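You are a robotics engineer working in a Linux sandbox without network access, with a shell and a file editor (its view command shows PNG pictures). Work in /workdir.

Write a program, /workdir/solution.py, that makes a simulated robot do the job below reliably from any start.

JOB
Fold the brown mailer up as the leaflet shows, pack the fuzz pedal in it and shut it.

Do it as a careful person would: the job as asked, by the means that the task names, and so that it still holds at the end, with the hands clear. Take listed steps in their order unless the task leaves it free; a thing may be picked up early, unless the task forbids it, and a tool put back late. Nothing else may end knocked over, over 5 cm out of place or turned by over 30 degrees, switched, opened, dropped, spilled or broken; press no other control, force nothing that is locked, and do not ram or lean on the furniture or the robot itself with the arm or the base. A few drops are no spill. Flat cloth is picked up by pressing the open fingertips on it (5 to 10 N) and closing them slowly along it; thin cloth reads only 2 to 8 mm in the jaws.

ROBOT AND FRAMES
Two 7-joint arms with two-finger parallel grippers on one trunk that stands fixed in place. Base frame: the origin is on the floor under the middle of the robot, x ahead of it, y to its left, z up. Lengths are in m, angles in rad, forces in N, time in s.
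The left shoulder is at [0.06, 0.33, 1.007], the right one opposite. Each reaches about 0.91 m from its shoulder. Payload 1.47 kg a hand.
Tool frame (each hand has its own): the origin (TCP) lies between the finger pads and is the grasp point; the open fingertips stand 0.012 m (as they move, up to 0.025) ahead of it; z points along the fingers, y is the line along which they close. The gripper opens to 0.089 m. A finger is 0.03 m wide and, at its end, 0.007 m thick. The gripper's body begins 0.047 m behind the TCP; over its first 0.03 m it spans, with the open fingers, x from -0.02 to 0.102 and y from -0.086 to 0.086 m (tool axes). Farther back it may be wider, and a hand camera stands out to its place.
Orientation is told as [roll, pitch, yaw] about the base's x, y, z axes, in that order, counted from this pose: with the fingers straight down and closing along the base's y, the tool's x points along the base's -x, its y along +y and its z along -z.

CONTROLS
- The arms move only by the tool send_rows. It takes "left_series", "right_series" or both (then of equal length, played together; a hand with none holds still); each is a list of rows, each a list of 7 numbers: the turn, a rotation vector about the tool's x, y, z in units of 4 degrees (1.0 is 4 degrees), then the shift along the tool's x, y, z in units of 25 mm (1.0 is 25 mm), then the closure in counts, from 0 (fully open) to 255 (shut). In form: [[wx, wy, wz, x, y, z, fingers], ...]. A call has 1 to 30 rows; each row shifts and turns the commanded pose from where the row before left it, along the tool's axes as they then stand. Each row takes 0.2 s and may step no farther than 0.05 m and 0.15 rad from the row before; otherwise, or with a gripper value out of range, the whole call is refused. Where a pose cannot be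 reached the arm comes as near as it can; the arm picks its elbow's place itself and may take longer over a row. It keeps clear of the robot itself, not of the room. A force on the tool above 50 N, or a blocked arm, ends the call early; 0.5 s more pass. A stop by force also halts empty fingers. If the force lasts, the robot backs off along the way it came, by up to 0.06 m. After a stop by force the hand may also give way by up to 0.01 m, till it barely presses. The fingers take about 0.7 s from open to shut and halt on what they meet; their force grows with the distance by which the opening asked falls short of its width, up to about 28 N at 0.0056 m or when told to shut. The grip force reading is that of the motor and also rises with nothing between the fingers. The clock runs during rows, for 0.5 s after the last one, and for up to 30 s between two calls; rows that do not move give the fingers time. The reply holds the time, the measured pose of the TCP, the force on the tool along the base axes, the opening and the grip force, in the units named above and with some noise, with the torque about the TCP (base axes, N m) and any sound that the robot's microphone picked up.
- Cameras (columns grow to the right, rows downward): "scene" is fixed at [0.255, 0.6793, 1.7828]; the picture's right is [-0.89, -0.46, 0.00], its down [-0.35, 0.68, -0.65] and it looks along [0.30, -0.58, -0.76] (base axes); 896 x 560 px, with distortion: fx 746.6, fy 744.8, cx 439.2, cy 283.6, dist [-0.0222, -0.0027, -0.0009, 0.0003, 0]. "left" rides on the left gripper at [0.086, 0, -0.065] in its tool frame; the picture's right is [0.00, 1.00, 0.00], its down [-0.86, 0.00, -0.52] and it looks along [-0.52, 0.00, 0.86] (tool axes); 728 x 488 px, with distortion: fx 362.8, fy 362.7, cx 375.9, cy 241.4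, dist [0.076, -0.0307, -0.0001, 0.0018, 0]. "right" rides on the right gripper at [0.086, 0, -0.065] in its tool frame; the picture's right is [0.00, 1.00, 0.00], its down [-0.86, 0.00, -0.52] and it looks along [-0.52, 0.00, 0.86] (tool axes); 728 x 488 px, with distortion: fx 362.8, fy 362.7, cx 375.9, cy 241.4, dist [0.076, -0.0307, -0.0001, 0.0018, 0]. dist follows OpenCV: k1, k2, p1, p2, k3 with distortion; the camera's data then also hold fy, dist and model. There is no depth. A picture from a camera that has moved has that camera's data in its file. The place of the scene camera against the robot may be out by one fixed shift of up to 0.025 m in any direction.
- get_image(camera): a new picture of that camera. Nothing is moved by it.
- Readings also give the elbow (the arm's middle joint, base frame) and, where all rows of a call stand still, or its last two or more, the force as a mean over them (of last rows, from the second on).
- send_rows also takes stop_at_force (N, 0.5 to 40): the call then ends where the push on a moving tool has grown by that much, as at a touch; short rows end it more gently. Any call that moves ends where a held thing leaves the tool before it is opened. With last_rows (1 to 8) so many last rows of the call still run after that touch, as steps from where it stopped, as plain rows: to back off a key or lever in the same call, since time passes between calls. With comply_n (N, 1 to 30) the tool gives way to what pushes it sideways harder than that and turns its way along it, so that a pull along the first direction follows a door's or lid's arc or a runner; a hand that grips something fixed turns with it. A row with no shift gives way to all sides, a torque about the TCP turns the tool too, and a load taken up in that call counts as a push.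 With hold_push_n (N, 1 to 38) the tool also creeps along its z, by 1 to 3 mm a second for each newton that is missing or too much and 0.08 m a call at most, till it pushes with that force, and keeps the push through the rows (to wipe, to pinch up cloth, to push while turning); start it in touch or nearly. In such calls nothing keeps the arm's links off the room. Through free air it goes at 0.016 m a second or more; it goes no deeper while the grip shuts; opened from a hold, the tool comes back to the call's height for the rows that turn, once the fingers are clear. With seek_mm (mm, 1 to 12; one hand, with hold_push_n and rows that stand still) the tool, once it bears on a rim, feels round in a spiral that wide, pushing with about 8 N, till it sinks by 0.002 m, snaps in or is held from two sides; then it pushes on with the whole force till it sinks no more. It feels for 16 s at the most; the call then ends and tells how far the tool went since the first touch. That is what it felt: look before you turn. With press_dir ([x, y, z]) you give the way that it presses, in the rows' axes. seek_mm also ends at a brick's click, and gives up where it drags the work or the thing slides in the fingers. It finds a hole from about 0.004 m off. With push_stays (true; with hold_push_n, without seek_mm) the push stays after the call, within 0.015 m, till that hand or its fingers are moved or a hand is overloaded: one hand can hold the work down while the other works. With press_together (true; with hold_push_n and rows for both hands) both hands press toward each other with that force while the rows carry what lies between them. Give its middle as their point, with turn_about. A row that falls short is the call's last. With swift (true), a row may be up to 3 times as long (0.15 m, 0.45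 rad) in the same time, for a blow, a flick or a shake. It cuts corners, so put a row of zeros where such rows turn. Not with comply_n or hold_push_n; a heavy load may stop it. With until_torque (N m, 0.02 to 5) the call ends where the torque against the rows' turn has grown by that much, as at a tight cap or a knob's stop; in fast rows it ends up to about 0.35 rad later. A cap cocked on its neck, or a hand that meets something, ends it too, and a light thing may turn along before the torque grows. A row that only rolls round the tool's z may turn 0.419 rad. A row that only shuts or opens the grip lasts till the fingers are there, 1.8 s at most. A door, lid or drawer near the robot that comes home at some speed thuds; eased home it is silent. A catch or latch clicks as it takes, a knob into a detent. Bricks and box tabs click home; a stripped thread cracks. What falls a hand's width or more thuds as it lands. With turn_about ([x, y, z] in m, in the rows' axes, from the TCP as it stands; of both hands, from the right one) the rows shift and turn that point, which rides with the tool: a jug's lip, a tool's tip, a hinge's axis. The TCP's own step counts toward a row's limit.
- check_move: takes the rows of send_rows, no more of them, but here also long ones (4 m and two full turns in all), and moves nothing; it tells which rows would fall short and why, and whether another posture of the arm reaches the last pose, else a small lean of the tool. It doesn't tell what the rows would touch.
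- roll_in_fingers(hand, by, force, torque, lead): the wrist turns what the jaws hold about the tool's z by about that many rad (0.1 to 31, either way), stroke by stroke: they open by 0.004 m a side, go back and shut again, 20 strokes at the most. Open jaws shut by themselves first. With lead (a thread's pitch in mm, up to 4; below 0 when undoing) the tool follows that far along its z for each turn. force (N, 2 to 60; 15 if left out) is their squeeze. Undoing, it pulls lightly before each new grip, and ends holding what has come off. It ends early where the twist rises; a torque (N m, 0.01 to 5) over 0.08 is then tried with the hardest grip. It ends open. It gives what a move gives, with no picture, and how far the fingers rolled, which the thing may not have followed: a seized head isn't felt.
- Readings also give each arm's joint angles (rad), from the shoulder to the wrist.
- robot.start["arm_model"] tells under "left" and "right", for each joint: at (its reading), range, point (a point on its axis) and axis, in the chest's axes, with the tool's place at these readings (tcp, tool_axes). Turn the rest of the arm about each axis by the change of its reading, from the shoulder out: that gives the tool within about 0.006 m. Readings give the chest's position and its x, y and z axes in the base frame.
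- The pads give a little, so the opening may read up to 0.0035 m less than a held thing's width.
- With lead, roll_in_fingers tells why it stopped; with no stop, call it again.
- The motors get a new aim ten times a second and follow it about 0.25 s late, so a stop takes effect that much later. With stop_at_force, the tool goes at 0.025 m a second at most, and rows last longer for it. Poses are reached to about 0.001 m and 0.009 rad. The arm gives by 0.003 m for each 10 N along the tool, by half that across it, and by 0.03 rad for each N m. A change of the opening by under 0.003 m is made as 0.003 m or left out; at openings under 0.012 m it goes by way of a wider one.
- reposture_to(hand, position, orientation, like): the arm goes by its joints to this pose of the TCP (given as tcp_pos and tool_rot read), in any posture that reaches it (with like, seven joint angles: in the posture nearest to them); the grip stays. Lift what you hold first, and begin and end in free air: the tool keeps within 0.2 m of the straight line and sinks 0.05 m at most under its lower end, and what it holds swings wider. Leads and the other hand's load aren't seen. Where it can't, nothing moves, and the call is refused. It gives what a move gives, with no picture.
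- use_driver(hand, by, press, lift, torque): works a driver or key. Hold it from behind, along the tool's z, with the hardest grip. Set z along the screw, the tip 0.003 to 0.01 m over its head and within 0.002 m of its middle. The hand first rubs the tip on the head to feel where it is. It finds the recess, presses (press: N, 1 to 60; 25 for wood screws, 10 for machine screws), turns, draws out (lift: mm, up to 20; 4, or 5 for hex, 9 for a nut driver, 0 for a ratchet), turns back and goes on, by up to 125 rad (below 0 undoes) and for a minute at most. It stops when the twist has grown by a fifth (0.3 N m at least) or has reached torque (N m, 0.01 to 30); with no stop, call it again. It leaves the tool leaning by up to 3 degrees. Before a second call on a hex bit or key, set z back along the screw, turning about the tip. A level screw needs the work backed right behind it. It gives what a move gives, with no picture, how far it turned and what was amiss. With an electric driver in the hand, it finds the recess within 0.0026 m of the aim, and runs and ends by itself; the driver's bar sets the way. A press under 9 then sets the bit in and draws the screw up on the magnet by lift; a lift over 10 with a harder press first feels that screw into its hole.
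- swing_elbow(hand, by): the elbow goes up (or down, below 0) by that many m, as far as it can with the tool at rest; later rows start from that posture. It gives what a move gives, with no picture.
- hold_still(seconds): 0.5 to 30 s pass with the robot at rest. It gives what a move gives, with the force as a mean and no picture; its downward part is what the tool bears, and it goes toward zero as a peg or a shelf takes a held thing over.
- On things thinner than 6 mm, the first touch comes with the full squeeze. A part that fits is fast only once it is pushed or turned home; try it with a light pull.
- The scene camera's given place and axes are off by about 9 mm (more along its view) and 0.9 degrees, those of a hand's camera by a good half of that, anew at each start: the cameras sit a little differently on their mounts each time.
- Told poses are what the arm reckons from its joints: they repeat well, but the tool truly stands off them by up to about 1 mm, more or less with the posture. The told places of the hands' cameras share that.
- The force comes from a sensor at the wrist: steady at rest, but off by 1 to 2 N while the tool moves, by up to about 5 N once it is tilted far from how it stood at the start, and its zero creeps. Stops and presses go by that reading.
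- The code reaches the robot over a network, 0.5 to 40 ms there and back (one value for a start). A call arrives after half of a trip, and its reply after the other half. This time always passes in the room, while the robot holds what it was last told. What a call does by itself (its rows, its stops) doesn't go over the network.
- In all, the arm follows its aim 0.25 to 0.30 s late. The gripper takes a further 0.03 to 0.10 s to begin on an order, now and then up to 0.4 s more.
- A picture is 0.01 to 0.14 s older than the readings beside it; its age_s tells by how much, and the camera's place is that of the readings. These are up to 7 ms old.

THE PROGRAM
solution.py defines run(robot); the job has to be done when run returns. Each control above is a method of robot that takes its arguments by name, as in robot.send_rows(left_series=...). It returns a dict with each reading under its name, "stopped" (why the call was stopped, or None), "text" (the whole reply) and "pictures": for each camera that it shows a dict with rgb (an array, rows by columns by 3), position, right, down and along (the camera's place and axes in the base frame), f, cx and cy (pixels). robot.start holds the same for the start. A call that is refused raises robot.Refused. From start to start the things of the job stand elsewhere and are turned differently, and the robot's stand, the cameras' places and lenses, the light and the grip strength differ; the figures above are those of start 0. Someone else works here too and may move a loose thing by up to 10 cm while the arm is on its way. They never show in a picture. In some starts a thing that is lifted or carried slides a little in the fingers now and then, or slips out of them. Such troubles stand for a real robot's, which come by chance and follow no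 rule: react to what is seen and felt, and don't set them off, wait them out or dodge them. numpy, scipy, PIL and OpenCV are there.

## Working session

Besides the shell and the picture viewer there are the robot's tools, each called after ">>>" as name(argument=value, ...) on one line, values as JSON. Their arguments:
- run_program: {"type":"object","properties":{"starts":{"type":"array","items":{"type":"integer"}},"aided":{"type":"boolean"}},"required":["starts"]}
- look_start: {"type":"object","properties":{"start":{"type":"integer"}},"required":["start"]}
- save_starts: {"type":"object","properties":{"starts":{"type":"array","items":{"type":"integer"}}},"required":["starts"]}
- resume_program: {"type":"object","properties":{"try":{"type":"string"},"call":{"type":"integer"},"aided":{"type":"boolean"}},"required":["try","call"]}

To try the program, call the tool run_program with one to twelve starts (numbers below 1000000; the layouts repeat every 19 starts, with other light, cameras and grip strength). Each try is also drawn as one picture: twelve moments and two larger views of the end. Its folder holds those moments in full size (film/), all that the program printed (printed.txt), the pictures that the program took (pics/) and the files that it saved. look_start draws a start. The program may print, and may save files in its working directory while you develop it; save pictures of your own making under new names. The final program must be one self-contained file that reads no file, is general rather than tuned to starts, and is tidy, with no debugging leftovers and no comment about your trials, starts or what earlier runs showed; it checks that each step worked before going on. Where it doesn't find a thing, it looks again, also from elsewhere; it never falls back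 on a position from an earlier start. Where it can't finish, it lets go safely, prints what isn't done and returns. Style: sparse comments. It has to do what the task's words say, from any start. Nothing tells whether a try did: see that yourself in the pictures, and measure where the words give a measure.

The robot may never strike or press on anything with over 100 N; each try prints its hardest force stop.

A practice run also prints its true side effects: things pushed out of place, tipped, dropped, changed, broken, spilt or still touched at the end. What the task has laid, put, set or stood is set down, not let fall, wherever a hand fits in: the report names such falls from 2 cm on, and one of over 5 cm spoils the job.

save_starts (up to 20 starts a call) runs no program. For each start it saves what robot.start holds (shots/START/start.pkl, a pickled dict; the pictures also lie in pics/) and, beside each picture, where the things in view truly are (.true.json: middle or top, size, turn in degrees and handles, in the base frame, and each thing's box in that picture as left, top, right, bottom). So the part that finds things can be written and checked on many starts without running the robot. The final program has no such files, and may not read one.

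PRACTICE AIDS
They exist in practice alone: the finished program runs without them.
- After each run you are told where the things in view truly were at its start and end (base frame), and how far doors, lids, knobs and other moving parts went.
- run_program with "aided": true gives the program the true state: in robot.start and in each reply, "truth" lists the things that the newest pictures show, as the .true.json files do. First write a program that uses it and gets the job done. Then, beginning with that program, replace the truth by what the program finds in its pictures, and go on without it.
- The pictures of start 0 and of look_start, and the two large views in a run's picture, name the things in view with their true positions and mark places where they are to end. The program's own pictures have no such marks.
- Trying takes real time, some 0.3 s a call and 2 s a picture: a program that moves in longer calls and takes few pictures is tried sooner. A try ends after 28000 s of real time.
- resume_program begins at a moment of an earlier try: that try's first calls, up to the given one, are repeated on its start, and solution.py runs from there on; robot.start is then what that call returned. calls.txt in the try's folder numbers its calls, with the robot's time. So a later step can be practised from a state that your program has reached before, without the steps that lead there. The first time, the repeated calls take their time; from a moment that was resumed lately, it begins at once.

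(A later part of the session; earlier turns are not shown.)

```bash
cd /workdir; cat src/a_base.py src/b_see.py
```

```text
import re

import cv2
import numpy as np
from scipy.optimize import least_squares
from scipy.spatial import cKDTree
from scipy.spatial.transform import Rotation

X, Y, Z = np.eye(3)
DOWN = np.diag([-1.0, 1.0, -1.0])
LEFT, RIGHT = -1, 1
HAND = {LEFT: 'left', RIGHT: 'right'}
OPEN = 88.9
POSTURES = ((1.45, -0.4, -0.9, 2.1, -0.3, 1.3), (1.8, -0.65, -1.1, 2.05, -0.6, 1.45), (2.05, -1.0, -1.1, 2.0, -0.85, 1.7),
            (2.3, -1.4, -0.95, 1.95, -1.1, 2.05), (0.3, -0.2, 0.05, 2.1, 0, 1.3), (-0.8, -0.45, 1.0, 2.05, 0.4, 1.35),
            (-0.6, 0.8, 1.6, 1.6, 2.4, -1.5), (-0.4, 1.1, 1.6, 1.6, 2.0, -1.5))
AMPLE = 0.5


class Trouble(Exception):
    pass


def vec(*a):
    return np.array(a, float)


def norm(v):
    return float(np.linalg.norm(v))


def unit(v):
    return np.asarray(v, float) / norm(v)


def sin(a):
    return np.sin(np.radians(a))


def cos(a):
    return np.cos(np.radians(a))


def wrap(a):
    return (a + 180) % 360 - 180


def spin(v):
    a = norm(v) + 1e-12
    K = np.array([[0, -v[2], v[1]], [v[2], 0, -v[0]], [-v[1], v[0], 0]]) / a
    return np.eye(3) + np.sin(a) * K + (1 - np.cos(a)) * K @ K


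def turn(axis, a):
    return spin(np.asarray(axis, float) * np.radians(a))


def rotvec(R):
    return Rotation.from_matrix(R).as_rotvec()


def axes(z, x):
    z = unit(z)
    x = unit(x - z * (x @ z))
    return np.column_stack([x, np.cross(z, x), z])


def lean(du, dv, camera):
    """Tool axes for a hand that leans by du, dv degrees from upright, its camera on the given side."""
    return axes(-vec(sin(du) / cos(du), sin(dv) / cos(dv), 1), camera)


def upright(R):
    k = np.cross(R[:, 2], -Z)
    return spin(k / (norm(k) + 1e-12) * np.arccos(np.clip(-R[2, 2], -1, 1))) @ R


def ahead(width):
    """How far the fingertips stand ahead of the TCP at this opening, in mm."""
    return np.sqrt(55.0 ** 2 - (width / 2 - 9.0) ** 2) - 29.74


def backed(pose, mm):
    return pose[0] - pose[1][:, 2] * mm / 1000, pose[1], pose[2]


def raised(pose, mm):
    return pose[0] + Z * mm / 1000, pose[1], pose[2]


def plane(xs, ys, z):
    return np.stack(np.broadcast_arrays(xs[:, None], ys[None], z), -1)


class Frame:
    """A frame in the base frame. Places in it are in mm."""

    def __init__(self, origin, R):
        self.origin, self.R = np.asarray(origin, float), R

    @property
    def yaw(self):
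        return float(np.degrees(np.arctan2(self.R[1, 0], self.R[0, 0])))

    def at(self, p):
        return self.origin + np.asarray(p, float) @ self.R.T / 1000

    def local(self, p):
        return (np.asarray(p, float) - self.origin) @ self.R * 1000

    def moved(self, shift, R=np.eye(3), about=(0, 0, 0)):
        return Frame(self.at(np.add(shift, about) - R @ about), self.R @ R)

    def toward(self, other, share):
        return Frame(self.origin + share * (other.origin - self.origin), self.R @ turn(Z, share * wrap(other.yaw - self.yaw)))

    def tool(self, tip, R, width=0):
        R = self.R @ R
        return self.at(tip) - R[:, 2] * ahead(width) / 1000, R, width


def between(start, way, speed, rate):
    """The pose after each row of a move from the start through the poses of the way."""
    path = []
    for (p0, R0, width0), (p, R, width) in zip([start, *way], way):
        rv = rotvec(R0.T @ R)
        n = int(max(norm(p - p0) / speed, norm(rv) / rate) / 0.2 - 1e-6) + 1
        path += [(p0 + (p - p0) * t, R0 @ spin(rv * t), width0 + (width - width0) * t) for t in np.arange(1, n + 1) / n]
    return path


def twist(R0, R):
    """The part of the turn from R0 to R that is about the tool's z, in degrees."""
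    quat = Rotation.from_matrix(R0.T @ R).as_quat()
    return wrap(np.degrees(2 * np.arctan2(quat[2], quat[3])))


class Arm:
    """Foretells the joints' angles. In a move they take the shortest way, so the elbow's place depends on its start."""

    def __init__(self, model, chest):
        self.at, self.range = np.array(model['at']), np.array(model['range'])
        self.point = np.array(model['point']) + chest
        self.axis = np.array([unit(a) for a in model['axis']])
        self.tcp = np.array(model['tcp']) + chest
        self.R = Rotation.from_matrix(np.array(model['tool_axes']).T).as_matrix()
        self.shoulder = self.point[0]

    def forward(self, q):
        R, t, points, dirs = np.eye(3), np.zeros(3), [], []
        for axis, point, angle in zip(self.axis, self.point, q - self.at):
            points.append(R @ point + t)
            dirs.append(R @ axis)
            step = spin(axis * angle)
            t, R = t + R @ (point - step @ point), R @ step
        return R @ self.tcp + t, R @ self.R, np.array(points), np.array(dirs)

    def follow(self, q, pose, steps=6):
        """Joint angles near q for the pose, and the elbow's place, or None if the pose is out of reach."""
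        q = np.array(q, float)
        for _ in range(steps):
            p, R, points, dirs = self.forward(q)
            error = np.r_[pose[0] - p, 0.3 * rotvec(pose[1] @ R.T)]
            if norm(error) < 0.0005:
                return q, points[3] if q[3] > 0.52 else None
            J = np.vstack([np.cross(dirs, p - points).T, 0.3 * dirs.T])
            step = J.T @ np.linalg.solve(J @ J.T + 1e-4 * np.eye(6), error)
            q += step * min(1, 0.3 / np.abs(step).max())
        return q, None

    def track(self, q, start, way):
        """The joints' angles along the way, and how much room the elbow keeps. That is below 0 if it falls short."""
        angles, room = [q], AMPLE
        for pose in between(start, way, 0.3, 1.5):
            q, elbow = self.follow(q, pose, 9)
            if elbow is None:
                return np.array(angles), -1
            angles.append(q)
            _, inward, sunk = (self.shoulder - elbow) * (0, np.sign(self.shoulder[1]), 1)
            room = min(room, q[3] - 0.5, 3 * (0.23 - inward), 4 * (0.1 - sunk))
        return np.array(angles), room

    def merit(self, angles, room):
        """The least room in rad, also to the joints' limits; somewhat less where shoulder or wrist pass straight."""
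        straight = np.maximum(0, 0.25 - np.abs(angles[:, [1, 5]]).min(0)).sum()
        return min(room, (angles - self.range[:, 0]).min(), (self.range[:, 1] - angles).min()) - 0.3 * straight

    def postures(self, start, way):
        """Postures for the start, which has the fingers down, each with its merit for the way."""
        found = []
        for seed in POSTURES:
            q = np.r_[seed, 0]
            for _ in range(2):
                _, R, _, dirs = self.forward(q)
                q[6] += np.radians(twist(R, start[1])) * (dirs[6] @ R[:, 2])
                q = self.follow(q, start, 20)[0]
            angles, room = self.track(q, start, [start, *way])
            for twin in (angles, angles * (1, -1, 1, 1, 1, 1, 1) + (np.pi, 0, np.pi, 0, 0, 0, 0)):
                twin = twin - 2 * np.pi * np.round(twin[0] / (2 * np.pi))
                found.append((self.merit(twin, room) - 0.1 * (q[5] < 0), twin[0]))
        return found


class Bot:
    """Moves the hands through poses (TCP, tool axes, opening in mm)."""

    def __init__(self, robot):
        self.robot, self.state = robot, robot.start
        chest = np.array(self.state['chest position'])
        self.arm = {s: Arm(self.state['arm_model'][h], chest) for s, h in HAND.items()}
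        self.aim = {s: self.pose(s) for s in HAND}
        self.clicks = 0

    def read(self, side, name):
        return np.array(self.state[f'{HAND[side]}_{name}'])

    def width(self, side):
        return 1000 * float(self.read(side, 'grip_width'))

    def pose(self, side):
        R = Rotation.from_euler('xyz', self.read(side, 'tool_rot')).as_matrix() @ DOWN
        return self.read(side, 'tcp_pos'), R, self.width(side)

    def tip(self, side):
        p, R, width = self.pose(side)
        return p + R[:, 2] * ahead(width) / 1000

    def rows(self, side, path):
        rows = []
        for (p0, R0, _), (p, R, width) in zip([self.aim[side], *path], path):
            rows.append(np.r_[np.degrees(rotvec(R0.T @ R)) / 4, (p - p0) @ R0 / 0.025,
                              np.clip(255 * (1 - width / OPEN), 0, 255)].tolist())
        return {HAND[side] + '_series': rows}

    def move(self, side, *way, speed=0.2, rate=0.65, rest=0, touch=None, carrying=False):
        """Returns whether a touch, if one was asked for, ended the move."""
        path = between(self.aim[side], way, speed, rate)
        path += path[-1:] * rest
        while path:
            part, options = path[:30], {'stop_at_force': touch} if touch else {}
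            self.state = self.robot.send_rows(**self.rows(side, part), **options)
            self.clicks += 'click' in self.state['text']
            stopped = self.state['stopped'] or ('out of reach' if 'short by' in self.state['text'] else '')
            if not stopped:
                self.aim[side], path = part[-1], path[30:]
                continue
            row = re.search(r'in row (\d+)', stopped)
            done = int(row[1]) if row else len(part)
            self.aim[side] = (*self.pose(side)[:2], part[done - 1][2])
            if 'left the tool' in stopped and not carrying:
                path = between(self.aim[side], path[done:] or part[-1:], 0.24, 0.74)
            elif touch and 'as much as was asked' in stopped:
                return True
            else:
                raise Trouble(f'the {HAND[side]} hand was stopped: {stopped}')
        return False

    def grip(self, side, width):
        p, R, now = self.aim[side]
        self.move(side, (p, R, width), rest=2 + int(abs(width - now) / 25))

    def above(self, side, pose):
        """The pose in free air from which the hand comes down to this one."""
        p, R, width = pose
        shoulder = self.arm[side].shoulder
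        out = (p - shoulder) * (1, 1, 0)
        return shoulder + out * min(1, 0.56 / norm(out)) + Z * max(0.02, p[2] - shoulder[2]), upright(R), width

    def reposture(self, side, pose, like):
        start = self.aim[side]
        if start[0][2] < self.arm[side].shoulder[2]:
            try:
                self.move(side, (self.above(side, start)[0], *start[1:]), rest=1)
            except Trouble:
                if self.aim[side][0][2] < self.arm[side].shoulder[2] - 0.09:
                    raise
        self.state = self.robot.reposture_to(hand=HAND[side], position=pose[0].tolist(), like=np.array(like).tolist(),
                                             orientation=Rotation.from_matrix(pose[1] @ DOWN).as_euler('xyz').tolist())
        self.aim[side] = (*self.pose(side)[:2], start[2])

    def possible(self, side, way):
        some = [way[i] for i in np.unique(np.linspace(0, len(way) - 1, 30).round().astype(int))]
        return 'short' not in self.robot.check_move(**self.rows(side, some))['text']

    def routes(self, side, goal, then):
        """Ways to the goal, with the room that they leave the joints in the poses to follow:
        with the wrist turning one way or the other, and from above in a new posture."""
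        arm, (p0, R0, _), (p, R, width) = self.arm[side], self.aim[side], goal
        short, routes = twist(R0, R), []
        for a in (short, short - np.copysign(360, short)):
            tilt, n = rotvec(R @ turn(Z, -a) @ R0.T), int(abs(a) / 45) + 1
            way = [(p0 + (p - p0) * t, spin(tilt * t) @ R0 @ turn(Z, a * t), width) for t in np.arange(1, n + 1) / n]
            routes.append((arm.merit(*arm.track(self.read(side, 'joint angles'), self.aim[side], way + then)) + 0.1, None, way))
            if routes[-1][0] > AMPLE - 0.05:
                yield routes.pop()[1:]
        routes += [(merit, q, [goal]) for merit, q in arm.postures(self.above(side, goal), [goal, *then])]
        yield from [route[1:] for route in sorted(routes, key=lambda r: -r[0]) if route[0] > -0.6][:6]

    def approach(self, side, goal, *way, then=(), rest=0):
        """Goes to the goal and on along the way, in a posture that also suits the poses to follow.
        Returns whether there was one."""
        then, moved = [*way, *then], False
        for posture, first in self.routes(side, goal, then):
            if posture is not None:
                try:
                    moved = True
                    self.reposture(side, self.above(side, goal), posture)
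                except self.robot.Refused:
                    continue
            elif moved:
                continue
            if self.possible(side, first + then):
                self.move(side, *first, *way, rest=rest)
                return True
        return False

    def travel(self, side, *way, **how):
        if not self.approach(side, *way, **how):
            raise Trouble(f'the {HAND[side]} hand has no way to its work')

    def stand(self, side, position, turned):
        """Goes there in an easy posture, fingers down, the camera turned inward and round by so many degrees."""
        pose = vec(*position), turn(Z, -side * turned) @ DOWN, OPEN
        self.reposture(side, pose, [*POSTURES[0], np.radians(turned - 150)])


def both_sides(half):
    return half + [(-u, v) for u, v in half[::-1]]


def slab(outline, height):
    """Lower and upper rim of a flat piece, with a point every few mm."""
    corners = np.array(outline, float)
    rim = np.vstack([np.linspace(a, b, int(norm(b - a) / 5) + 1, endpoint=False)
                     for a, b in zip(corners, np.roll(corners, -1, 0))])
    return np.array([np.c_[rim, np.full(len(rim), z)] for z in (0, height)])


def blank_panels():
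    """For each panel: the one it hangs on, its crease (point, direction) and its shape on the flat blank, in mm.
    The first axis runs to the right, the second toward the lid."""
    panels = {
        'floor': (None, (0, 0), X, both_sides([(75.5, -44), (75.5, 44)])),
        'front': ('floor', (0, -44), -X, both_sides([(4, -89.8), (8.7, -93.5), (10.7, -99.7), (73.3, -99.7), (73.3, -44)])),
        'back': ('floor', (0, 44), X, both_sides([(73.3, 44), (73.3, 99)])),
        'lid': ('back', (0, 99), X, both_sides([(66, 99), (66, 184)])),
        'tuck': ('lid', (0, 184), X, both_sides([(60.7, 184), (60.7, 212), (58.5, 220.5), (53, 227.6), (46, 231.7), (38, 233.3)]))}
    ear = [(72.3, 47.5), (113.1, 47.5), (113.1, 81.4), (87, 97), (72.3, 97.8)]
    right = {
        'outer wall': ('floor', 75.5, [(75.5, -46.1), (131, -46.1), (131, 46.1), (75.5, 46.1)]),
        'wall top': ('outer wall', 131, [(131, -44), (137.2, -44), (137.2, 44), (131, 44)]),
        'inner wall': ('wall top', 137.2, [(137.2, -41.7), (191.4, -39.1), (191.4, -10), (194, -8), (194, 8),
                                           (191.4, 10), (191.4, 39.1), (137.2, 41.7)]),
        'front ear': ('front', 72.3, [(u, -v) for u, v in ear]),
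        'back ear': ('back', 72.3, ear),
        'wing': ('lid', 64.5, [(64.5, 101), (76, 103.9), (87, 109.8), (97, 118.3), (105, 128.4), (111.3, 139),
                               (111.3, 162), (64.5, 178.7)])}
    for side in HAND:
        for name, (parent, crease, outline) in right.items():
            panels[name, side] = ((parent, side) if parent in right else parent, (side * crease, 0), -side * Y,
                                  [(side * u, v) for u, v in outline])
    return {name: (parent, vec(*point, 1.5), axis, slab(outline, 3)) for name, (parent, point, axis, outline) in panels.items()}


PANELS = blank_panels()
CREASES = list(PANELS)[1:]
PEDAL = slab(both_sides([(43, -21.5), (45, -19.5), (45, 19.5), (43, 21.5)]), 21).reshape(-1, 3)
PEDAL_ON_ITS_SIDE = PEDAL * (1, 21 / 43, 43 / 21)
CARD_TONE = 0.76


def frame_of(state):
    return Frame((state['x'], state['y'], state['z']), turn(Z, state['yaw']))


def mailer_shape(state):
    frames, shape = {None: frame_of(state)}, []
    for name, (parent, point, axis, rims) in PANELS.items():
        frames[name] = frames[parent].moved((0, 0, 0), turn(axis, state.get(name, 0)), point)
        shape.append(frames[name].at(rims))
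    return shape


def sample(image, at, outside=0):
    at = np.clip(at, -9, 9999).astype(np.float32)
    return cv2.remap(image, at[..., 0], at[..., 1], cv2.INTER_LINEAR, borderValue=outside)


class Shot:
    """A picture of a hand's camera, with white as 1. The errors of the camera's mount are part of a state."""

    def __init__(self, side, picture, white):
        self.side, self.picture = side, picture
        rgb = np.float32(picture['rgb'] / white)
        fine = cv2.GaussianBlur(rgb, (0, 0), 0.6)
        self.red, self.rest = fine[..., 0], fine[..., 1:].mean(2)
        self.rgb = cv2.GaussianBlur(rgb, (0, 0), 1.0) + 0.01
        r, g, b = np.moveaxis(self.rgb, 2, 0)
        self.tone = (g + b) / (2 * r)
        self.orange = np.float32((g < 0.76 * r) & (r - g > 1.3 * (g - b)) & (r - g < 3.2 * (g - b)) & (r > 0.25))
        self.blue = np.float32((b > 1.3 * r) & (b > 1.08 * g) & (b > 0.25))
        self.brown = np.float32((g > 0.76 * r) & (self.tone < CARD_TONE + 0.05) & (g > b) & (r > 0.15))
        self.votes = self.brown - ((self.tone > 0.94) & (b > 0.3))

    def camera(self, state):
        error = np.array([state[self.side, i] for i in range(6)])
        R = np.column_stack([self.picture[name] for name in ('right', 'down', 'along')])
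        return self.picture['position'] + R @ error[:3], R @ spin(error[3:])

    def project(self, points, state):
        picture, (position, R) = self.picture, self.camera(state)
        x, y, z = np.moveaxis((points - position) @ R, -1, 0)
        x, y = (np.clip(a / np.maximum(z, 0.01), -1.4, 1.4) for a in (x, y))
        k1, k2, p1, p2, k3 = picture['dist']
        r2 = np.minimum(x * x + y * y, 2)
        scale = 1 + r2 * (k1 + r2 * (k2 + r2 * k3))
        u, v = x * scale + 2 * p1 * x * y + p2 * (r2 + 2 * x * x), y * scale + p1 * (r2 + 2 * y * y) + 2 * p2 * x * y
        return np.stack([picture['f'] * u + picture['cx'], picture['fy'] * v + picture['cy']], -1)

    def cover(self, shape, state):
        mask = np.zeros(self.red.shape, np.uint8)
        for rims in shape:
            low, high = self.project(rims, state)
            for t in np.linspace(0, 1, int(np.clip(np.abs(high - low).max(), 2, 40))):
                cv2.fillPoly(mask, [np.int32(8 * (low + t * (high - low)))], 1, shift=3)
        return mask

    def conflict(self, shape, state):
        """How much mat shows inside the shape, and how much card just outside it."""
        mask = self.cover(shape, state)
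        inner, near, far = cv2.erode(mask, np.ones((5, 5))), *(cv2.dilate(mask, np.ones((n, n))) for n in (7, 27))
        return ((self.blue * inner).sum() + (self.brown * (far - near)).sum()) / ((far - near).sum() + 1)

    def edges(self, shape, state, reach):
        """Points of the shape's outline, their outward directions, and how far out the picture has that edge."""
        mask = self.cover(shape, state)
        own = (mask > 0) & (np.abs(self.tone - CARD_TONE) < 0.12)
        if own.sum() < 200:
            return np.zeros((3, 0), int), np.zeros((0, 2)), np.zeros(0)
        level, contrast = np.median(self.red[own]), self.rest - np.median(self.tone[own]) * self.red
        starts = np.cumsum([0] + [rims.shape[1] for rims in shape])
        first = np.arange(starts[-1])
        second = first + 1
        second[starts[1:] - 1] = starts[:-1]
        at = self.project(np.concatenate(shape, 1), state)
        along = (at[:, second] - at[:, first]).mean(0)
        long = np.linalg.norm(along, axis=1) > 1.2
        first, second, along = (np.concatenate([a[long], b[long]]) for a, b in ((first, first), (second, second), (along, -along)))
        out = along[:, ::-1] * (1, -1) / np.linalg.norm(along, axis=1)[:, None]
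        rim = ((at[1, first] - at[0, first]) * out).sum(1) > 0
        points = np.array([rim, first, second])
        middle = (at[points[0], first] + at[points[0], second]) / 2
        free = sample(mask, middle[:, None] + out[:, None] * vec(2, 3.5, 5)[:, None], 1).max(1) == 0
        points, out, middle = points[:, free], out[free], middle[free]
        if not free.any():
            return points, out, np.zeros(0)
        steps = np.arange(-reach - 2.5, reach + 2.6, 0.5)
        line = sample(contrast, middle[:, None] + out[:, None] * steps[:, None], np.nan)
        line = np.lib.stride_tricks.sliding_window_view(line, 11, axis=1)
        inner, outer = line[..., 0], line[..., -1]
        good = (outer > 0.12 * level) & (np.abs(inner) < 0.35 * outer)
        score = np.where(good, (line[..., 6] - line[..., 4]) / (1 + (steps[5:-5] / reach) ** 2), 0)
        best = score.argmax(1)
        line = line[np.arange(len(best)), best]
        share = (line - line[:, :1]) / np.maximum(line[:, -1:] - line[:, :1], 1e-3)
        offset = steps[5:-5][best] + 2.75 - 0.5 * share.sum(1)
        return points, out, np.where(score.max(1) > 0.02 * level, offset, np.nan)


def fit(shots, state, spread):
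    """Fits the mailer's outline to the pictures by the values named in spread. Also gives the share of it that then agrees."""
    state, names, sigma = dict(state), list(spread), np.array(list(spread.values()), float)
    prior = np.array([state[name] for name in names])

    def across(state):
        points, parts = np.concatenate(mailer_shape(state), 1), []
        for shot, ((rim, first, second), out, _) in zip(shots, found):
            parts.append((shot.project((points[rim, first] + points[rim, second]) / 2, state) * out).sum(1))
        return np.concatenate(parts)[seen]

    for reach in (16, 10, 6, 4, 3, 3):
        shape = mailer_shape(state)
        found = [shot.edges(shape, state, reach) for shot in shots]
        offset = np.concatenate([edge[2] for edge in found])
        seen = np.isfinite(offset)
        now, offset = across(state), offset[seen]
        J = np.column_stack([(across({**state, name: state[name] + 0.01 * s}) - now) * 100 for name, s in zip(names, sigma)])
        drift, step = (np.array([state[name] for name in names]) - prior) / sigma, np.zeros(len(names))
        for _ in range(6):
            weight = 0.4 / (1 + ((offset - J @ step) / (reach / 4)) ** 2) ** 2
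            step = np.linalg.solve(J.T * weight @ J + np.eye(len(names)), J.T * weight @ offset - drift)
        state.update(zip(names, prior + (drift + step) * sigma))
    return state, (np.abs(offset - J @ step) < 1.2).sum() / (len(seen) + 30)
```

```bash
cd /workdir; cat src/c_eyes.py; sed -n 1,330p src/d_job.py
```

```text
MOUNTS = {(side, i): 0.005 if i < 3 else 0.01 for side in HAND for i in range(6)}
PLACE = {'x': 0.01, 'y': 0.01, 'yaw': 3}


class Eyes:
    """Keeps what is known of the mailer (its place and the angles of its creases), the pedal and the table."""

    def __init__(self, robot):
        self.robot, self.white, self.locked = robot, {}, set()
        self.felt = self.calibrated = False
        # The table's height starts as a guess: it is fitted to the pictures and then felt.
        self.state = {'x': 0.55, 'y': 0.05, 'z': 0.73, 'yaw': 0, **dict.fromkeys([*CREASES, *MOUNTS], 0)}
        self.pedal = self.mat = self.edge = None

    def lock(self, creases):
        """These creases can't move any more."""
        self.state.update(creases)
        self.locked.update(creases)

    def shoot(self, side):
        picture = self.robot.get_image(camera=HAND[side])['pictures'][HAND[side]]
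        if side not in self.white:
            rgb = cv2.GaussianBlur(np.float32(picture['rgb']), (0, 0), 1.0)
            self.white[side] = np.median(rgb[rgb.min(2) >= np.percentile(rgb.min(2), 93)], 0)
        return Shot(side, picture, self.white[side])

    def from_above(self, shots, name, grid):
        return np.array([sample(getattr(shot, name), shot.project(grid, self.state)) for shot in shots])

    def search(self, shots, radius):
        """The likeliest places of the mailer, folded as it is, within this radius of where it was."""
        shape = mailer_shape({**self.state, 'x': 0, 'y': 0, 'yaw': 0})
        points = np.concatenate([0.8 * rims[1] + 0.2 * rims[1].mean(0) for rims in shape])[::8]
        votes = [cv2.GaussianBlur(shot.votes, (0, 0), 3) for shot in shots]

        def ranked(x, y, yaws, radius, step):
            steps = np.arange(-radius, radius + step / 2, step)
            spots, rows = plane(x + steps, y + steps, 0).reshape(-1, 3), []
            for yaw in yaws:
                cloud = spots[:, None] + points @ turn(Z, yaw).T
                score = sum(sample(v, shot.project(cloud, self.state)).sum(1) for shot, v in zip(shots, votes))
                rows.append((score.max(), *spots[score.argmax(), :2], yaw))
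            return sorted(rows, reverse=True)

        rough = ranked(self.state['x'], self.state['y'], range(0, 360, 10), radius, 0.02)[:6]
        fine = [ranked(x, y, yaw + np.arange(-6, 7, 3), 0.02, 0.005)[0] for _, x, y, yaw in rough]
        return [{**self.state, 'x': x, 'y': y, 'yaw': wrap(yaw)} for _, x, y, yaw in fine]

    def settle(self, shots, state, doubt, spread):
        """Fits the mailer from this state on, trying all angles for the creases in doubt. Gives quality and state."""
        def score(name, angle):
            shape = mailer_shape({**state, name: angle})
            return sum((shot.cover(shape, state) * shot.votes).sum() for shot in shots) - 10 * abs(angle - state[name])

        spread = {**PLACE, **spread, **dict.fromkeys(doubt, 6)}
        state, agree = fit(shots, state, spread)
        for name in 2 * list(doubt):
            angle = max(range(-60 if name == 'lid' else 0, 97, 6), key=lambda a: score(name, a))
            if score(name, angle) > score(name, state[name]) + 150:
                state, agree = fit(shots, {**state, name: angle}, spread)
        conflict = np.mean([shot.conflict(mailer_shape(state), state) for shot in shots])
        return agree * max(0, 1 - 4 * conflict), state

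    def find_mailer(self, shots, doubt=(), radius=0.14):
        """Updates the state. Creases in doubt come with another angle to try. Returns whether the pictures agree."""
        doubt = {name: angle for name, angle in dict(doubt).items() if name not in self.locked}
        spread = {name: 3 if self.state[name] else 0.5 for name in CREASES if name not in self.locked}
        if not self.calibrated:
            self.state.update(dict.fromkeys(MOUNTS, 0))
            spread.update(MOUNTS, z=0.0002 if self.felt else 0.02)
        fits = [self.settle(shots, self.state, doubt, spread)] if self.mat else []
        if doubt and fits[0][0] < 0.6:
            quality, state = self.settle(shots, {**self.state, **doubt}, doubt, spread)
            fits.append((quality - 0.06, state))
        if max((quality for quality, _ in fits), default=0) < 0.35:
            fits += [self.settle(shots, state, doubt, spread) for state in self.search(shots, radius)]
        quality, state = max(fits, key=lambda f: f[0])
        if quality > 0.2:
            self.state.update({name: value for name, value in state.items() if self.state[name] or name not in CREASES or name in doubt})
        return quality > 0.2

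    def calibrate(self, shots):
        """Finds the errors of the cameras' mounts from views of the blank from several sides."""
        state, agree = fit(shots, self.state, {**PLACE, **MOUNTS})
        self.calibrated = max(shot.conflict(mailer_shape(state), state) for shot in shots) < 0.06 and agree > 0.4
        if self.calibrated:
            self.state.update(state)
            self.find_edge(shots)

    def find_mat(self, shots):
        xs, ys = (self.state[name] + np.arange(-0.6, 0.6, 0.002) for name in 'xy')
        grid = plane(xs, ys, self.state['z'])
        blue = cv2.morphologyEx(np.uint8(self.from_above(shots, 'blue', grid).max(0) > 0.5), cv2.MORPH_OPEN, np.ones((5, 5)))
        both = blue.copy()
        for rims in mailer_shape(self.state):
            cv2.fillPoly(both, [np.int32((rims[0, :, 1::-1] - (ys[0], xs[0])) / 0.002)], 1)
        labels = cv2.connectedComponents(cv2.dilate(both, np.ones((5, 5))))[1]
        spots = grid[(labels == labels[300, 300]) & (blue > 0), :2]
        if len(spots) > 10000:
            self.mat = np.percentile(spots, [0.1, 99.9], axis=0).tolist()
        return self.mat and self.find_edge(shots)

    def find_edge(self, shots):
        """The table's near edge is where the pale strip in front of the mat ends."""
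        (front, right), (_, left) = self.mat
        xs = front + 0.01 - np.arange(0, 0.1, 0.0005)
        rgb = self.from_above(shots, 'rgb', plane(xs, np.arange(right, left, 0.004), self.state['z'] - 0.002))
        seen = (rgb.max(3) > 0).sum((0, 2))
        pale = ((rgb.min(3) > 0.55) & (rgb.min(3) > 0.88 * rgb.max(3))).sum((0, 2)) / (seen + 10)
        end = np.argmax((pale < pale[:60].max() / 2) & (np.arange(len(xs)) > pale[:60].argmax()))
        if pale[:60].max() > 0.1 and end and seen[end:end + 6].min() > 20:
            self.edge = float(xs[end])
        return self.edge

    def find_pedal(self, shots):
        """Fits the pedal's body to the extents of an orange blob. Returns whether it was seen."""
        (front, right), (back, left) = self.mat
        table = self.state['z']
        grid = plane(np.arange(front - 0.08, back + 0.12, 0.0015), np.arange(right - 0.08, left + 0.08, 0.0015), table + 0.02)
        around = np.array([(cos(a), sin(a), 0) for a in range(0, 360, 10)]).T

        def misfit(place, body, eye, extents):
            rays = Frame((*place[:2], table), turn(Z, place[2])).at(body) - eye
            return 1000 * (((eye + rays * (table + 0.02 - eye[2]) / rays[:, 2:]) @ around).max(0) - extents)

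        fits = []
        for shot, orange in zip(shots, self.from_above(shots, 'orange', grid)):
            mask = cv2.morphologyEx(np.uint8(orange > 0.5), cv2.MORPH_OPEN, np.ones((3, 3)))
            count, labels = cv2.connectedComponents(cv2.morphologyEx(mask, cv2.MORPH_CLOSE, np.ones((5, 5))))
            for label in np.flatnonzero(np.bincount(labels.ravel(), minlength=count) > 500)[1:]:
                blob, eye = grid[labels == label], shot.camera(self.state)[0]
                (x, y), (a, b), yaw = cv2.minAreaRect(np.float32(blob[:, :2]))
                for body, handicap in ((PEDAL, 0), (PEDAL_ON_ITS_SIDE, 1)):
                    found = least_squares(misfit, (x, y, yaw + 90 * (b > a)), x_scale=(0.001, 0.001, 1), loss='soft_l1',
                                          args=(body, eye, (blob @ around).max(0)))
                    fits.append((np.abs(found.fun).mean() + handicap, *found.x))
        error, x, y, yaw = min(fits, default=[np.inf] * 4)
        if error < 4:
            self.pedal = Frame((x, y, table), turn(Z, yaw))
        return error < 4


FINGER = np.array([(x, s * np.interp(d, [0, 2, 9, 12], [4.5, 6, 6, 12]), -d)
                   for d in range(46) for x in (-15, 15) for s in (-1, 1)])


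def behind(hinge, out, up, length, angle, R, lap):
    """Place of the shut fingertips where they bear on the back of a flap that stands at this angle."""
    along, back = out * cos(angle) + up * sin(angle), out * sin(angle) - up * cos(angle)
    z, finger = R[:, 2], FINGER @ R.T
    if z @ back > 0:
        away = unit(np.cross(np.cross(along, back), z))
        away *= np.sign(away @ (back + along))
        return hinge + length * along + lap * z + 1.5 * back - away * (finger[FINGER[:, 2] == -round(lap)] @ away).min()
    over = finger @ along <= lap
    return hinge + (length - lap) * along + back * (1.5 - (finger[over] @ back).min())


def upward(angle):
    """Direction of the lid, or of its tuck flap, at this angle forward from upright."""
    return vec(0, -sin(angle), cos(angle))


def side_wall(side, *angles):
    return dict(zip([('outer wall', side), ('wall top', side), ('inner wall', side)], angles))


LID_HINGE = vec(0, 44, 56.5)
GRIP_SLIDING, GRIP_TURNING = 0.83, 0.52


class Work:
    """The looks and moves that the steps of the job share."""

    def __init__(self, robot):
        self.bot, self.eyes = Bot(robot), Eyes(robot)
        self.troubles = Trouble, robot.Refused
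        self.fold = self.eyes.state
        self.pinned = self.holder = self.carrier = None
        self.held, self.wall = None, 0

    @property
    def box(self):
        return frame_of(self.eyes.state)

    def place(self, x, y, yaw=-90):
        return Frame((x, y, self.box.origin[2]), turn(Z, yaw))

    @property
    def middle(self):
        return (self.eyes.mat[0][1] + self.eyes.mat[1][1]) / 2

    @property
    def edge_place(self):
        """Where the front wall overhangs the table, so that a finger gets under it."""
        x = np.clip(0.42, self.eyes.edge + 0.055, self.eyes.edge + 0.076)
        return self.place(x, np.clip(0.02, self.middle - 0.09, self.middle + 0.015))

    @property
    def inner_place(self):
        return self.place(max(0.44, self.eyes.edge + 0.1), np.clip(0.02, self.middle - 0.05, self.middle + 0.015))

    def home(self, side, turned=180):
        self.bot.stand(side, (0.43, -0.36 * side, 1.05), turned)

    def shot(self, side, pose, *then):
        """A picture from this pose, in a list that is empty if the hand can't get there."""
        return [self.eyes.shoot(side)] if self.bot.approach(side, pose, then=then, rest=2) else []

    def land(self, side, pose, doubt, then=()):
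        """Sets the open fingertips down on the blank, which tells the table's height. Gives how much it was out."""
        bot = self.bot
        if abs(bot.aim[-side][0][1]) < 0.33:
            self.home(-side)
        bot.travel(side, raised(pose, 150), raised(pose, doubt + 3), then=then)
        touched = bot.move(side, raised(pose, -doubt), speed=0.01, touch=4)
        error = self.box.local(bot.tip(side))[2] - 3
        if not touched or error > doubt - 4:
            raise Trouble('the fingertips have not met the blank')
        self.eyes.state['z'] += error / 1000
        self.eyes.felt = True
        return error

    def feel_table(self):
        spot = self.box.at((0, 0 if norm(self.eyes.pedal.origin - self.box.origin) > 0.11 else 140, 0))
        side, pose = LEFT if spot[1] > 0.02 else RIGHT, self.place(*spot[:2]).tool((0, 0, 3), lean(0, 0, Y), OPEN)
        self.land(side, pose, 28)
        self.bot.move(side, raised(pose, 150))

    def survey(self):
        eyes = self.eyes
        for x, y in ((0.38, 0.08), (0.42, 0.2), (0.42, -0.05), (0.48, 0.08)):
            for side in (LEFT, RIGHT) if y > 0 else (RIGHT, LEFT):
                self.bot.stand(side, (x, y - 0.16 * side, 1.15), 0)
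                self.bot.grip(side, OPEN)
            shots = [eyes.shoot(side) for side in HAND]
            while eyes.find_mailer(shots, radius=0.3) and eyes.find_mat(shots) and eyes.find_pedal(shots):
                if eyes.felt:
                    return
                self.feel_table()
        raise Trouble("the mailer, the pedal or the table's edge is not to be seen")

    def overlook(self, side):
        """Looks at the flat blank from high up, and at the pedal if that is in view."""
        R, shots = upright(self.bot.aim[side][1]), []
        for shift in (0, 0.08, -0.08):
            centre = self.box.at((0, 30, 0)) + shift * Y
            pose = vec(min(centre[0], 0.5), centre[1], centre[2] + 0.32) + 0.07 * R[:, 0], R, OPEN
            shots += self.shot(side, self.bot.above(side, pose))
            if shots and self.eyes.find_mailer(shots):
                self.eyes.find_pedal(shots)
                return
        raise Trouble('the blank is not to be seen')

    def see(self, side, doubt=None):
        """Looks at the mailer from two places, and from higher up if those don't do."""
        if upright(self.bot.aim[side][1])[:, 0] @ self.box.R[:, 1] < -0.9:
            camera, tips = -Y, [(50, 0, 235), (150, -10, 235), (130, -20, 310), (40, 10, 310)]
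        else:
            camera, tips = side * X, [(70, 70, 235), (90, -40, 235), (110, -20, 310), (90, 80, 310)]
        poses = [self.box.tool((u * side, v, z), lean(0, 0, camera), 70) for u, v, z in tips]
        shots, found = [], False
        for pose in poses:
            shots += self.shot(side, pose, poses[1], self.parked(side, pose[1]))
            found = len(shots) > 1 and self.eyes.find_mailer(shots, doubt or {})
            if found:
                break
        self.bot.move(side, self.parked(side, *self.bot.aim[side][1:]))
        if not found:
            raise Trouble('the mailer is not to be seen')
        return shots

    def parked(self, side, R, width=0):
        return self.place(*self.box.origin[:2]).at((200 * side, 10, 195)), upright(R), width

    def reach(self, side, pose, back=50, via=(), then=()):
        self.bot.travel(side, self.parked(side, *pose[1:]), *via, backed(pose, back),
                        then=[pose, *then, self.parked(side, *[pose, *then][-1][1:])])
        if back and self.bot.move(side, pose, speed=0.025, touch=8):
            raise Trouble(f'something is in the way of the {HAND[side]} hand')

    def withdraw(self, side, back=50, via=()):
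        pose = backed(self.bot.aim[side], back)
        self.bot.move(side, pose, speed=0.1)
        self.bot.move(side, *via, self.parked(side, pose[1], pose[2]))

    def press(self, side, u, v, R, deep=8):
        z = 3 - (FINGER @ R.T)[:, 2].min()
        self.bot.move(side, self.box.tool((u, v, z + 12), R), speed=0.1)
        self.bot.move(side, self.box.tool((u, v, z - deep), R), speed=0.04, rest=2)

    def let_up(self, side):
        self.bot.move(side, raised(self.bot.aim[side], 25), speed=0.06)
        self.withdraw(side, 70)

    def pin(self, side, u, v, R):
        """The hand presses the blank on the table there."""
        if self.pinned != (side, u, v):
            self.release()
            self.reach(side, self.box.tool((u, v, 60), R), back=0, then=[self.box.tool((u, v, 0), R)])
            self.pinned = side, u, v
            self.press(side, u, v, R)

    def wall_pose(self, side, width=0, box=None):
        tip = vec(30 * side, -44 - 28 * cos(self.wall), 1.5 + 28 * sin(self.wall))
        return (box or self.held).tool(tip, turn(X, 90 - self.wall) @ lean(25 * side, 0, side * X), width)

    def hold(self, side):
        """The hand on this side takes the box by its front wall, and draws it to its place on the mat."""
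        if self.holder:
            self.release()
        self.see(side)
        self.held, self.wall = self.box, self.fold['front']
        self.reach(side, self.wall_pose(side, 34), back=70, then=[self.wall_pose(side, box=self.inner_place)])
        self.bot.move(side, self.wall_pose(side), speed=0.02, rest=4)
        if not 0.8 < self.bot.width(side) < 5:
            raise Trouble('the front wall is not in the fingers')
        self.release()
        self.holder, goal = side, self.inner_place
        if norm(goal.origin - self.held.origin) > 0.012 or abs(wrap(goal.yaw - self.held.yaw)) > 4:
            self.held = goal
            self.bot.move(side, self.wall_pose(side), speed=0.06, rate=0.3)
            self.fold.update(x=goal.origin[0], y=goal.origin[1], yaw=goal.yaw)

    def begin(self, side):
        """The other hand holds the box, and this one has a look at it."""
        if self.holder != -side or norm(self.box.origin - self.held.origin) > 0.015:
            self.hold(-side)
            self.see(side)

    def release(self):
        pinned, holder, self.pinned, self.holder = self.pinned, self.holder, None, None
        if pinned:
            self.let_up(pinned[0])
        if holder:
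            self.bot.grip(holder, 24)
            self.withdraw(holder, 70)

    def let_go(self):
        """Gets both hands free and clear, whatever they were doing."""
        for side in sorted(HAND, key=lambda s: s == (self.holder or self.pinned and self.pinned[0])):
            try:
                self.bot.aim[side] = (*self.bot.pose(side)[:2], self.bot.aim[side][2])
                if side == self.carrier and self.bot.width(side) > 15:
                    self.bot.move(side, raised(self.bot.aim[side], -100), speed=0.02, touch=3)
                if 0.8 < self.bot.width(side) < 51:
                    self.bot.grip(side, self.bot.width(side) + 12)
                if self.box.local(self.bot.tip(side))[2] < 160:
                    self.withdraw(side, 70)
                self.home(side)
            except self.troubles as trouble:
                print('While letting go:', trouble)
        self.pinned = self.holder = self.carrier = None


class Pedal(Work):
    """Picks the pedal up and sets it down."""

    def in_box(self, point):
        return self.fold['front'] > 80 and (np.abs(self.box.local(point)[:2]) < (70, 44)).all()

    def seek_pedal(self, side):
        (front, _), (back, _) = self.eyes.mat
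        self.home(side, 0)
        for y in (self.eyes.pedal.origin[1], self.middle - 0.1, self.middle + 0.1):
            if self.eyes.find_pedal(self.shot(side, (vec(0.65 * front + 0.35 * back, y, 1.1), DOWN, OPEN))):
                return
        raise Trouble('the pedal is not to be seen')

    def grasp(self, side, pedal, pitch, roll=0, width=43):
        """The hand on the pedal, its camera at the far end, leaning toward the shoulder by these angles."""
        out = pedal.origin - (0.06, -0.33 * side, 0)
        if pedal.R[:, 0] @ turn(Z, -20 * side * (not pitch)) @ out < 0:
            pedal = pedal.moved((0, 0, 0), turn(Z, 180))
        R = turn(X, np.copysign(roll, out @ pedal.R[:, 1])) @ lean(-pitch, 0, X)
        return pedal.tool((0, 0, max(9, 2 + 15 * sin(pitch) + (width / 2 + 4) * sin(roll))), R, width)

    def unmoved(self, side):
        before = self.eyes.pedal
        return (self.eyes.find_pedal([self.eyes.shoot(side)]) and norm(self.eyes.pedal.origin - before.origin) < 0.012
                and abs(wrap(2 * (self.eyes.pedal.yaw - before.yaw))) < 16)

    def pick(self, side, onward):
        """Lifts the pedal, as upright as the hand can reach it and the poses onward. Gives the hand's pitch and roll."""
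        bot = self.bot
        for _ in range(5):
            pedal = self.eyes.pedal
            width = 56 if self.in_box(pedal.origin) else 76
            for pitch, roll in ((0, 0), (14, 0), (28, 0), (0, 10), (20, 10), (32, 12), (0, 18), (20, 18), (32, 18)):
                grasp = self.grasp(side, pedal, pitch, roll, width)
                if bot.approach(side, backed(grasp, 170), backed(grasp, 110), then=[grasp, *onward(pitch, roll)], rest=2):
                    break
            else:
                raise Trouble('the pedal is out of reach')
            if self.unmoved(side):
                seen = self.grasp(side, self.eyes.pedal, pitch, roll, width)
                grasp = seen if seen[1][:, 0] @ grasp[1][:, 0] > 0 else (seen[0], *grasp[1:])
                bot.move(side, backed(grasp, 40), speed=0.08, rest=2)
                if width < 76 or self.unmoved(side):
                    break
            bot.move(side, backed(grasp, 170), rest=2)
            if not self.eyes.find_pedal([self.eyes.shoot(side)]):
                self.seek_pedal(side)
        else:
            raise Trouble("the pedal doesn't stay in its place")
        if bot.move(side, grasp, speed=0.025, touch=5):
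            if bot.aim[side][0][2] > grasp[0][2] + 0.006:
                raise Trouble('a finger has landed on something beside the pedal')
            grasp = raised(bot.aim[side], 2)
        narrow = raised(grasp, -(width - 46) / 2 * sin(roll))[0] - grasp[1][:, 2] * (ahead(46) - ahead(width)) / 1000
        bot.move(side, (narrow, grasp[1], 46), speed=0.01, rest=1)
        self.carrier = side
        bot.grip(side, 0)
        self.carry(side, raised(bot.aim[side], 15), speed=0.04)
        return pitch, roll

    def carry(self, side, *way, **how):
        touched = self.bot.move(side, *[(p, R, 0) for p, R, _ in way], carrying=True, **{'speed': 0.1, **how})
        if not 16 < self.bot.width(side) < 51:
            raise Trouble('the pedal is not in the fingers')
        return touched

    def set_down(self, side, pose):
        self.carry(side, raised(pose, 12), speed=0.06)
        self.carry(side, raised(pose, -8), speed=0.01, touch=3)
        self.bot.grip(side, self.bot.width(side) + 10)
        self.carrier = None
        self.bot.move(side, backed(self.bot.aim[side], 110), speed=0.08, rest=2)

    def move_pedal(self, side, spot, pitch):
        pose = self.grasp(side, spot, pitch)
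        self.carry(side, raised(pose, 15))
        self.set_down(side, pose)
        self.eyes.pedal = spot
        self.eyes.find_pedal([self.eyes.shoot(side)])
        self.bot.move(side, backed(self.bot.aim[side], 70))


class Job(Pedal):
    def route(self):
        """The places through which the blank is slid. Wide turns are made at the middle of the mat's front."""
        box, goal = self.box, self.edge_place
        angle = wrap(goal.yaw - box.yaw)
        if abs(angle) < 40:
            return [goal]
        yaws = box.yaw + np.linspace(0, angle - np.copysign(15, angle), int(abs(angle) / 60) + 2)
        stops = [self.place(self.eyes.edge + 0.125, self.middle + 0.03, yaw).moved((0, -31, 0)) for yaw in yaws]
        return stops[norm(stops[0].origin - box.origin) < 0.045:] + [goal]

    def room(self):
        """Tells for a place of the pedal how many mm it has to spare beside the blank's way and the hands."""
        blank = np.concatenate([t * rims[0] + (1 - t) * rims[0].mean(0) for *_, rims in PANELS.values() for t in (1, 0.5)])
        stops = [self.box, *self.route()]
        taken = [a.toward(b, t).at(1.05 * blank) for a, b in zip(stops, stops[1:]) for t in np.linspace(0.2, 1, 9)]
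        for u, v in ((330, 100), (150, 140)):
            taken.append(self.inner_place.at(plane(np.arange(-u, u + 1, 10), np.arange(-100, v + 1, 10), 0).reshape(-1, 3)))
        now, later = cKDTree(self.box.at(blank)), cKDTree(np.concatenate(taken))

        def spare(pedal):
            rim = pedal.at(PEDAL[:len(PEDAL) // 2:2])
            return min(1000 * now.query(rim)[0].min() - 5, 1000 * later.query(rim)[0].min() - 12)
        return spare

    def clear_way(self, spare):
        (_, right), (back, left) = self.eyes.mat
        side = RIGHT if self.eyes.pedal.origin[1] < self.middle + 0.05 else LEFT

        def merit(spot):
            out = (spot.origin - (0.06, -0.33 * side, 0))[:2]
            return np.interp(spare(spot), [-200, 6, 25], [-800, 6, 25]) - 1000 * max(0, norm(out - 0.1 * spot.R[:2, 0]) - 0.68) - 100 * max(0.66, norm(out))
```

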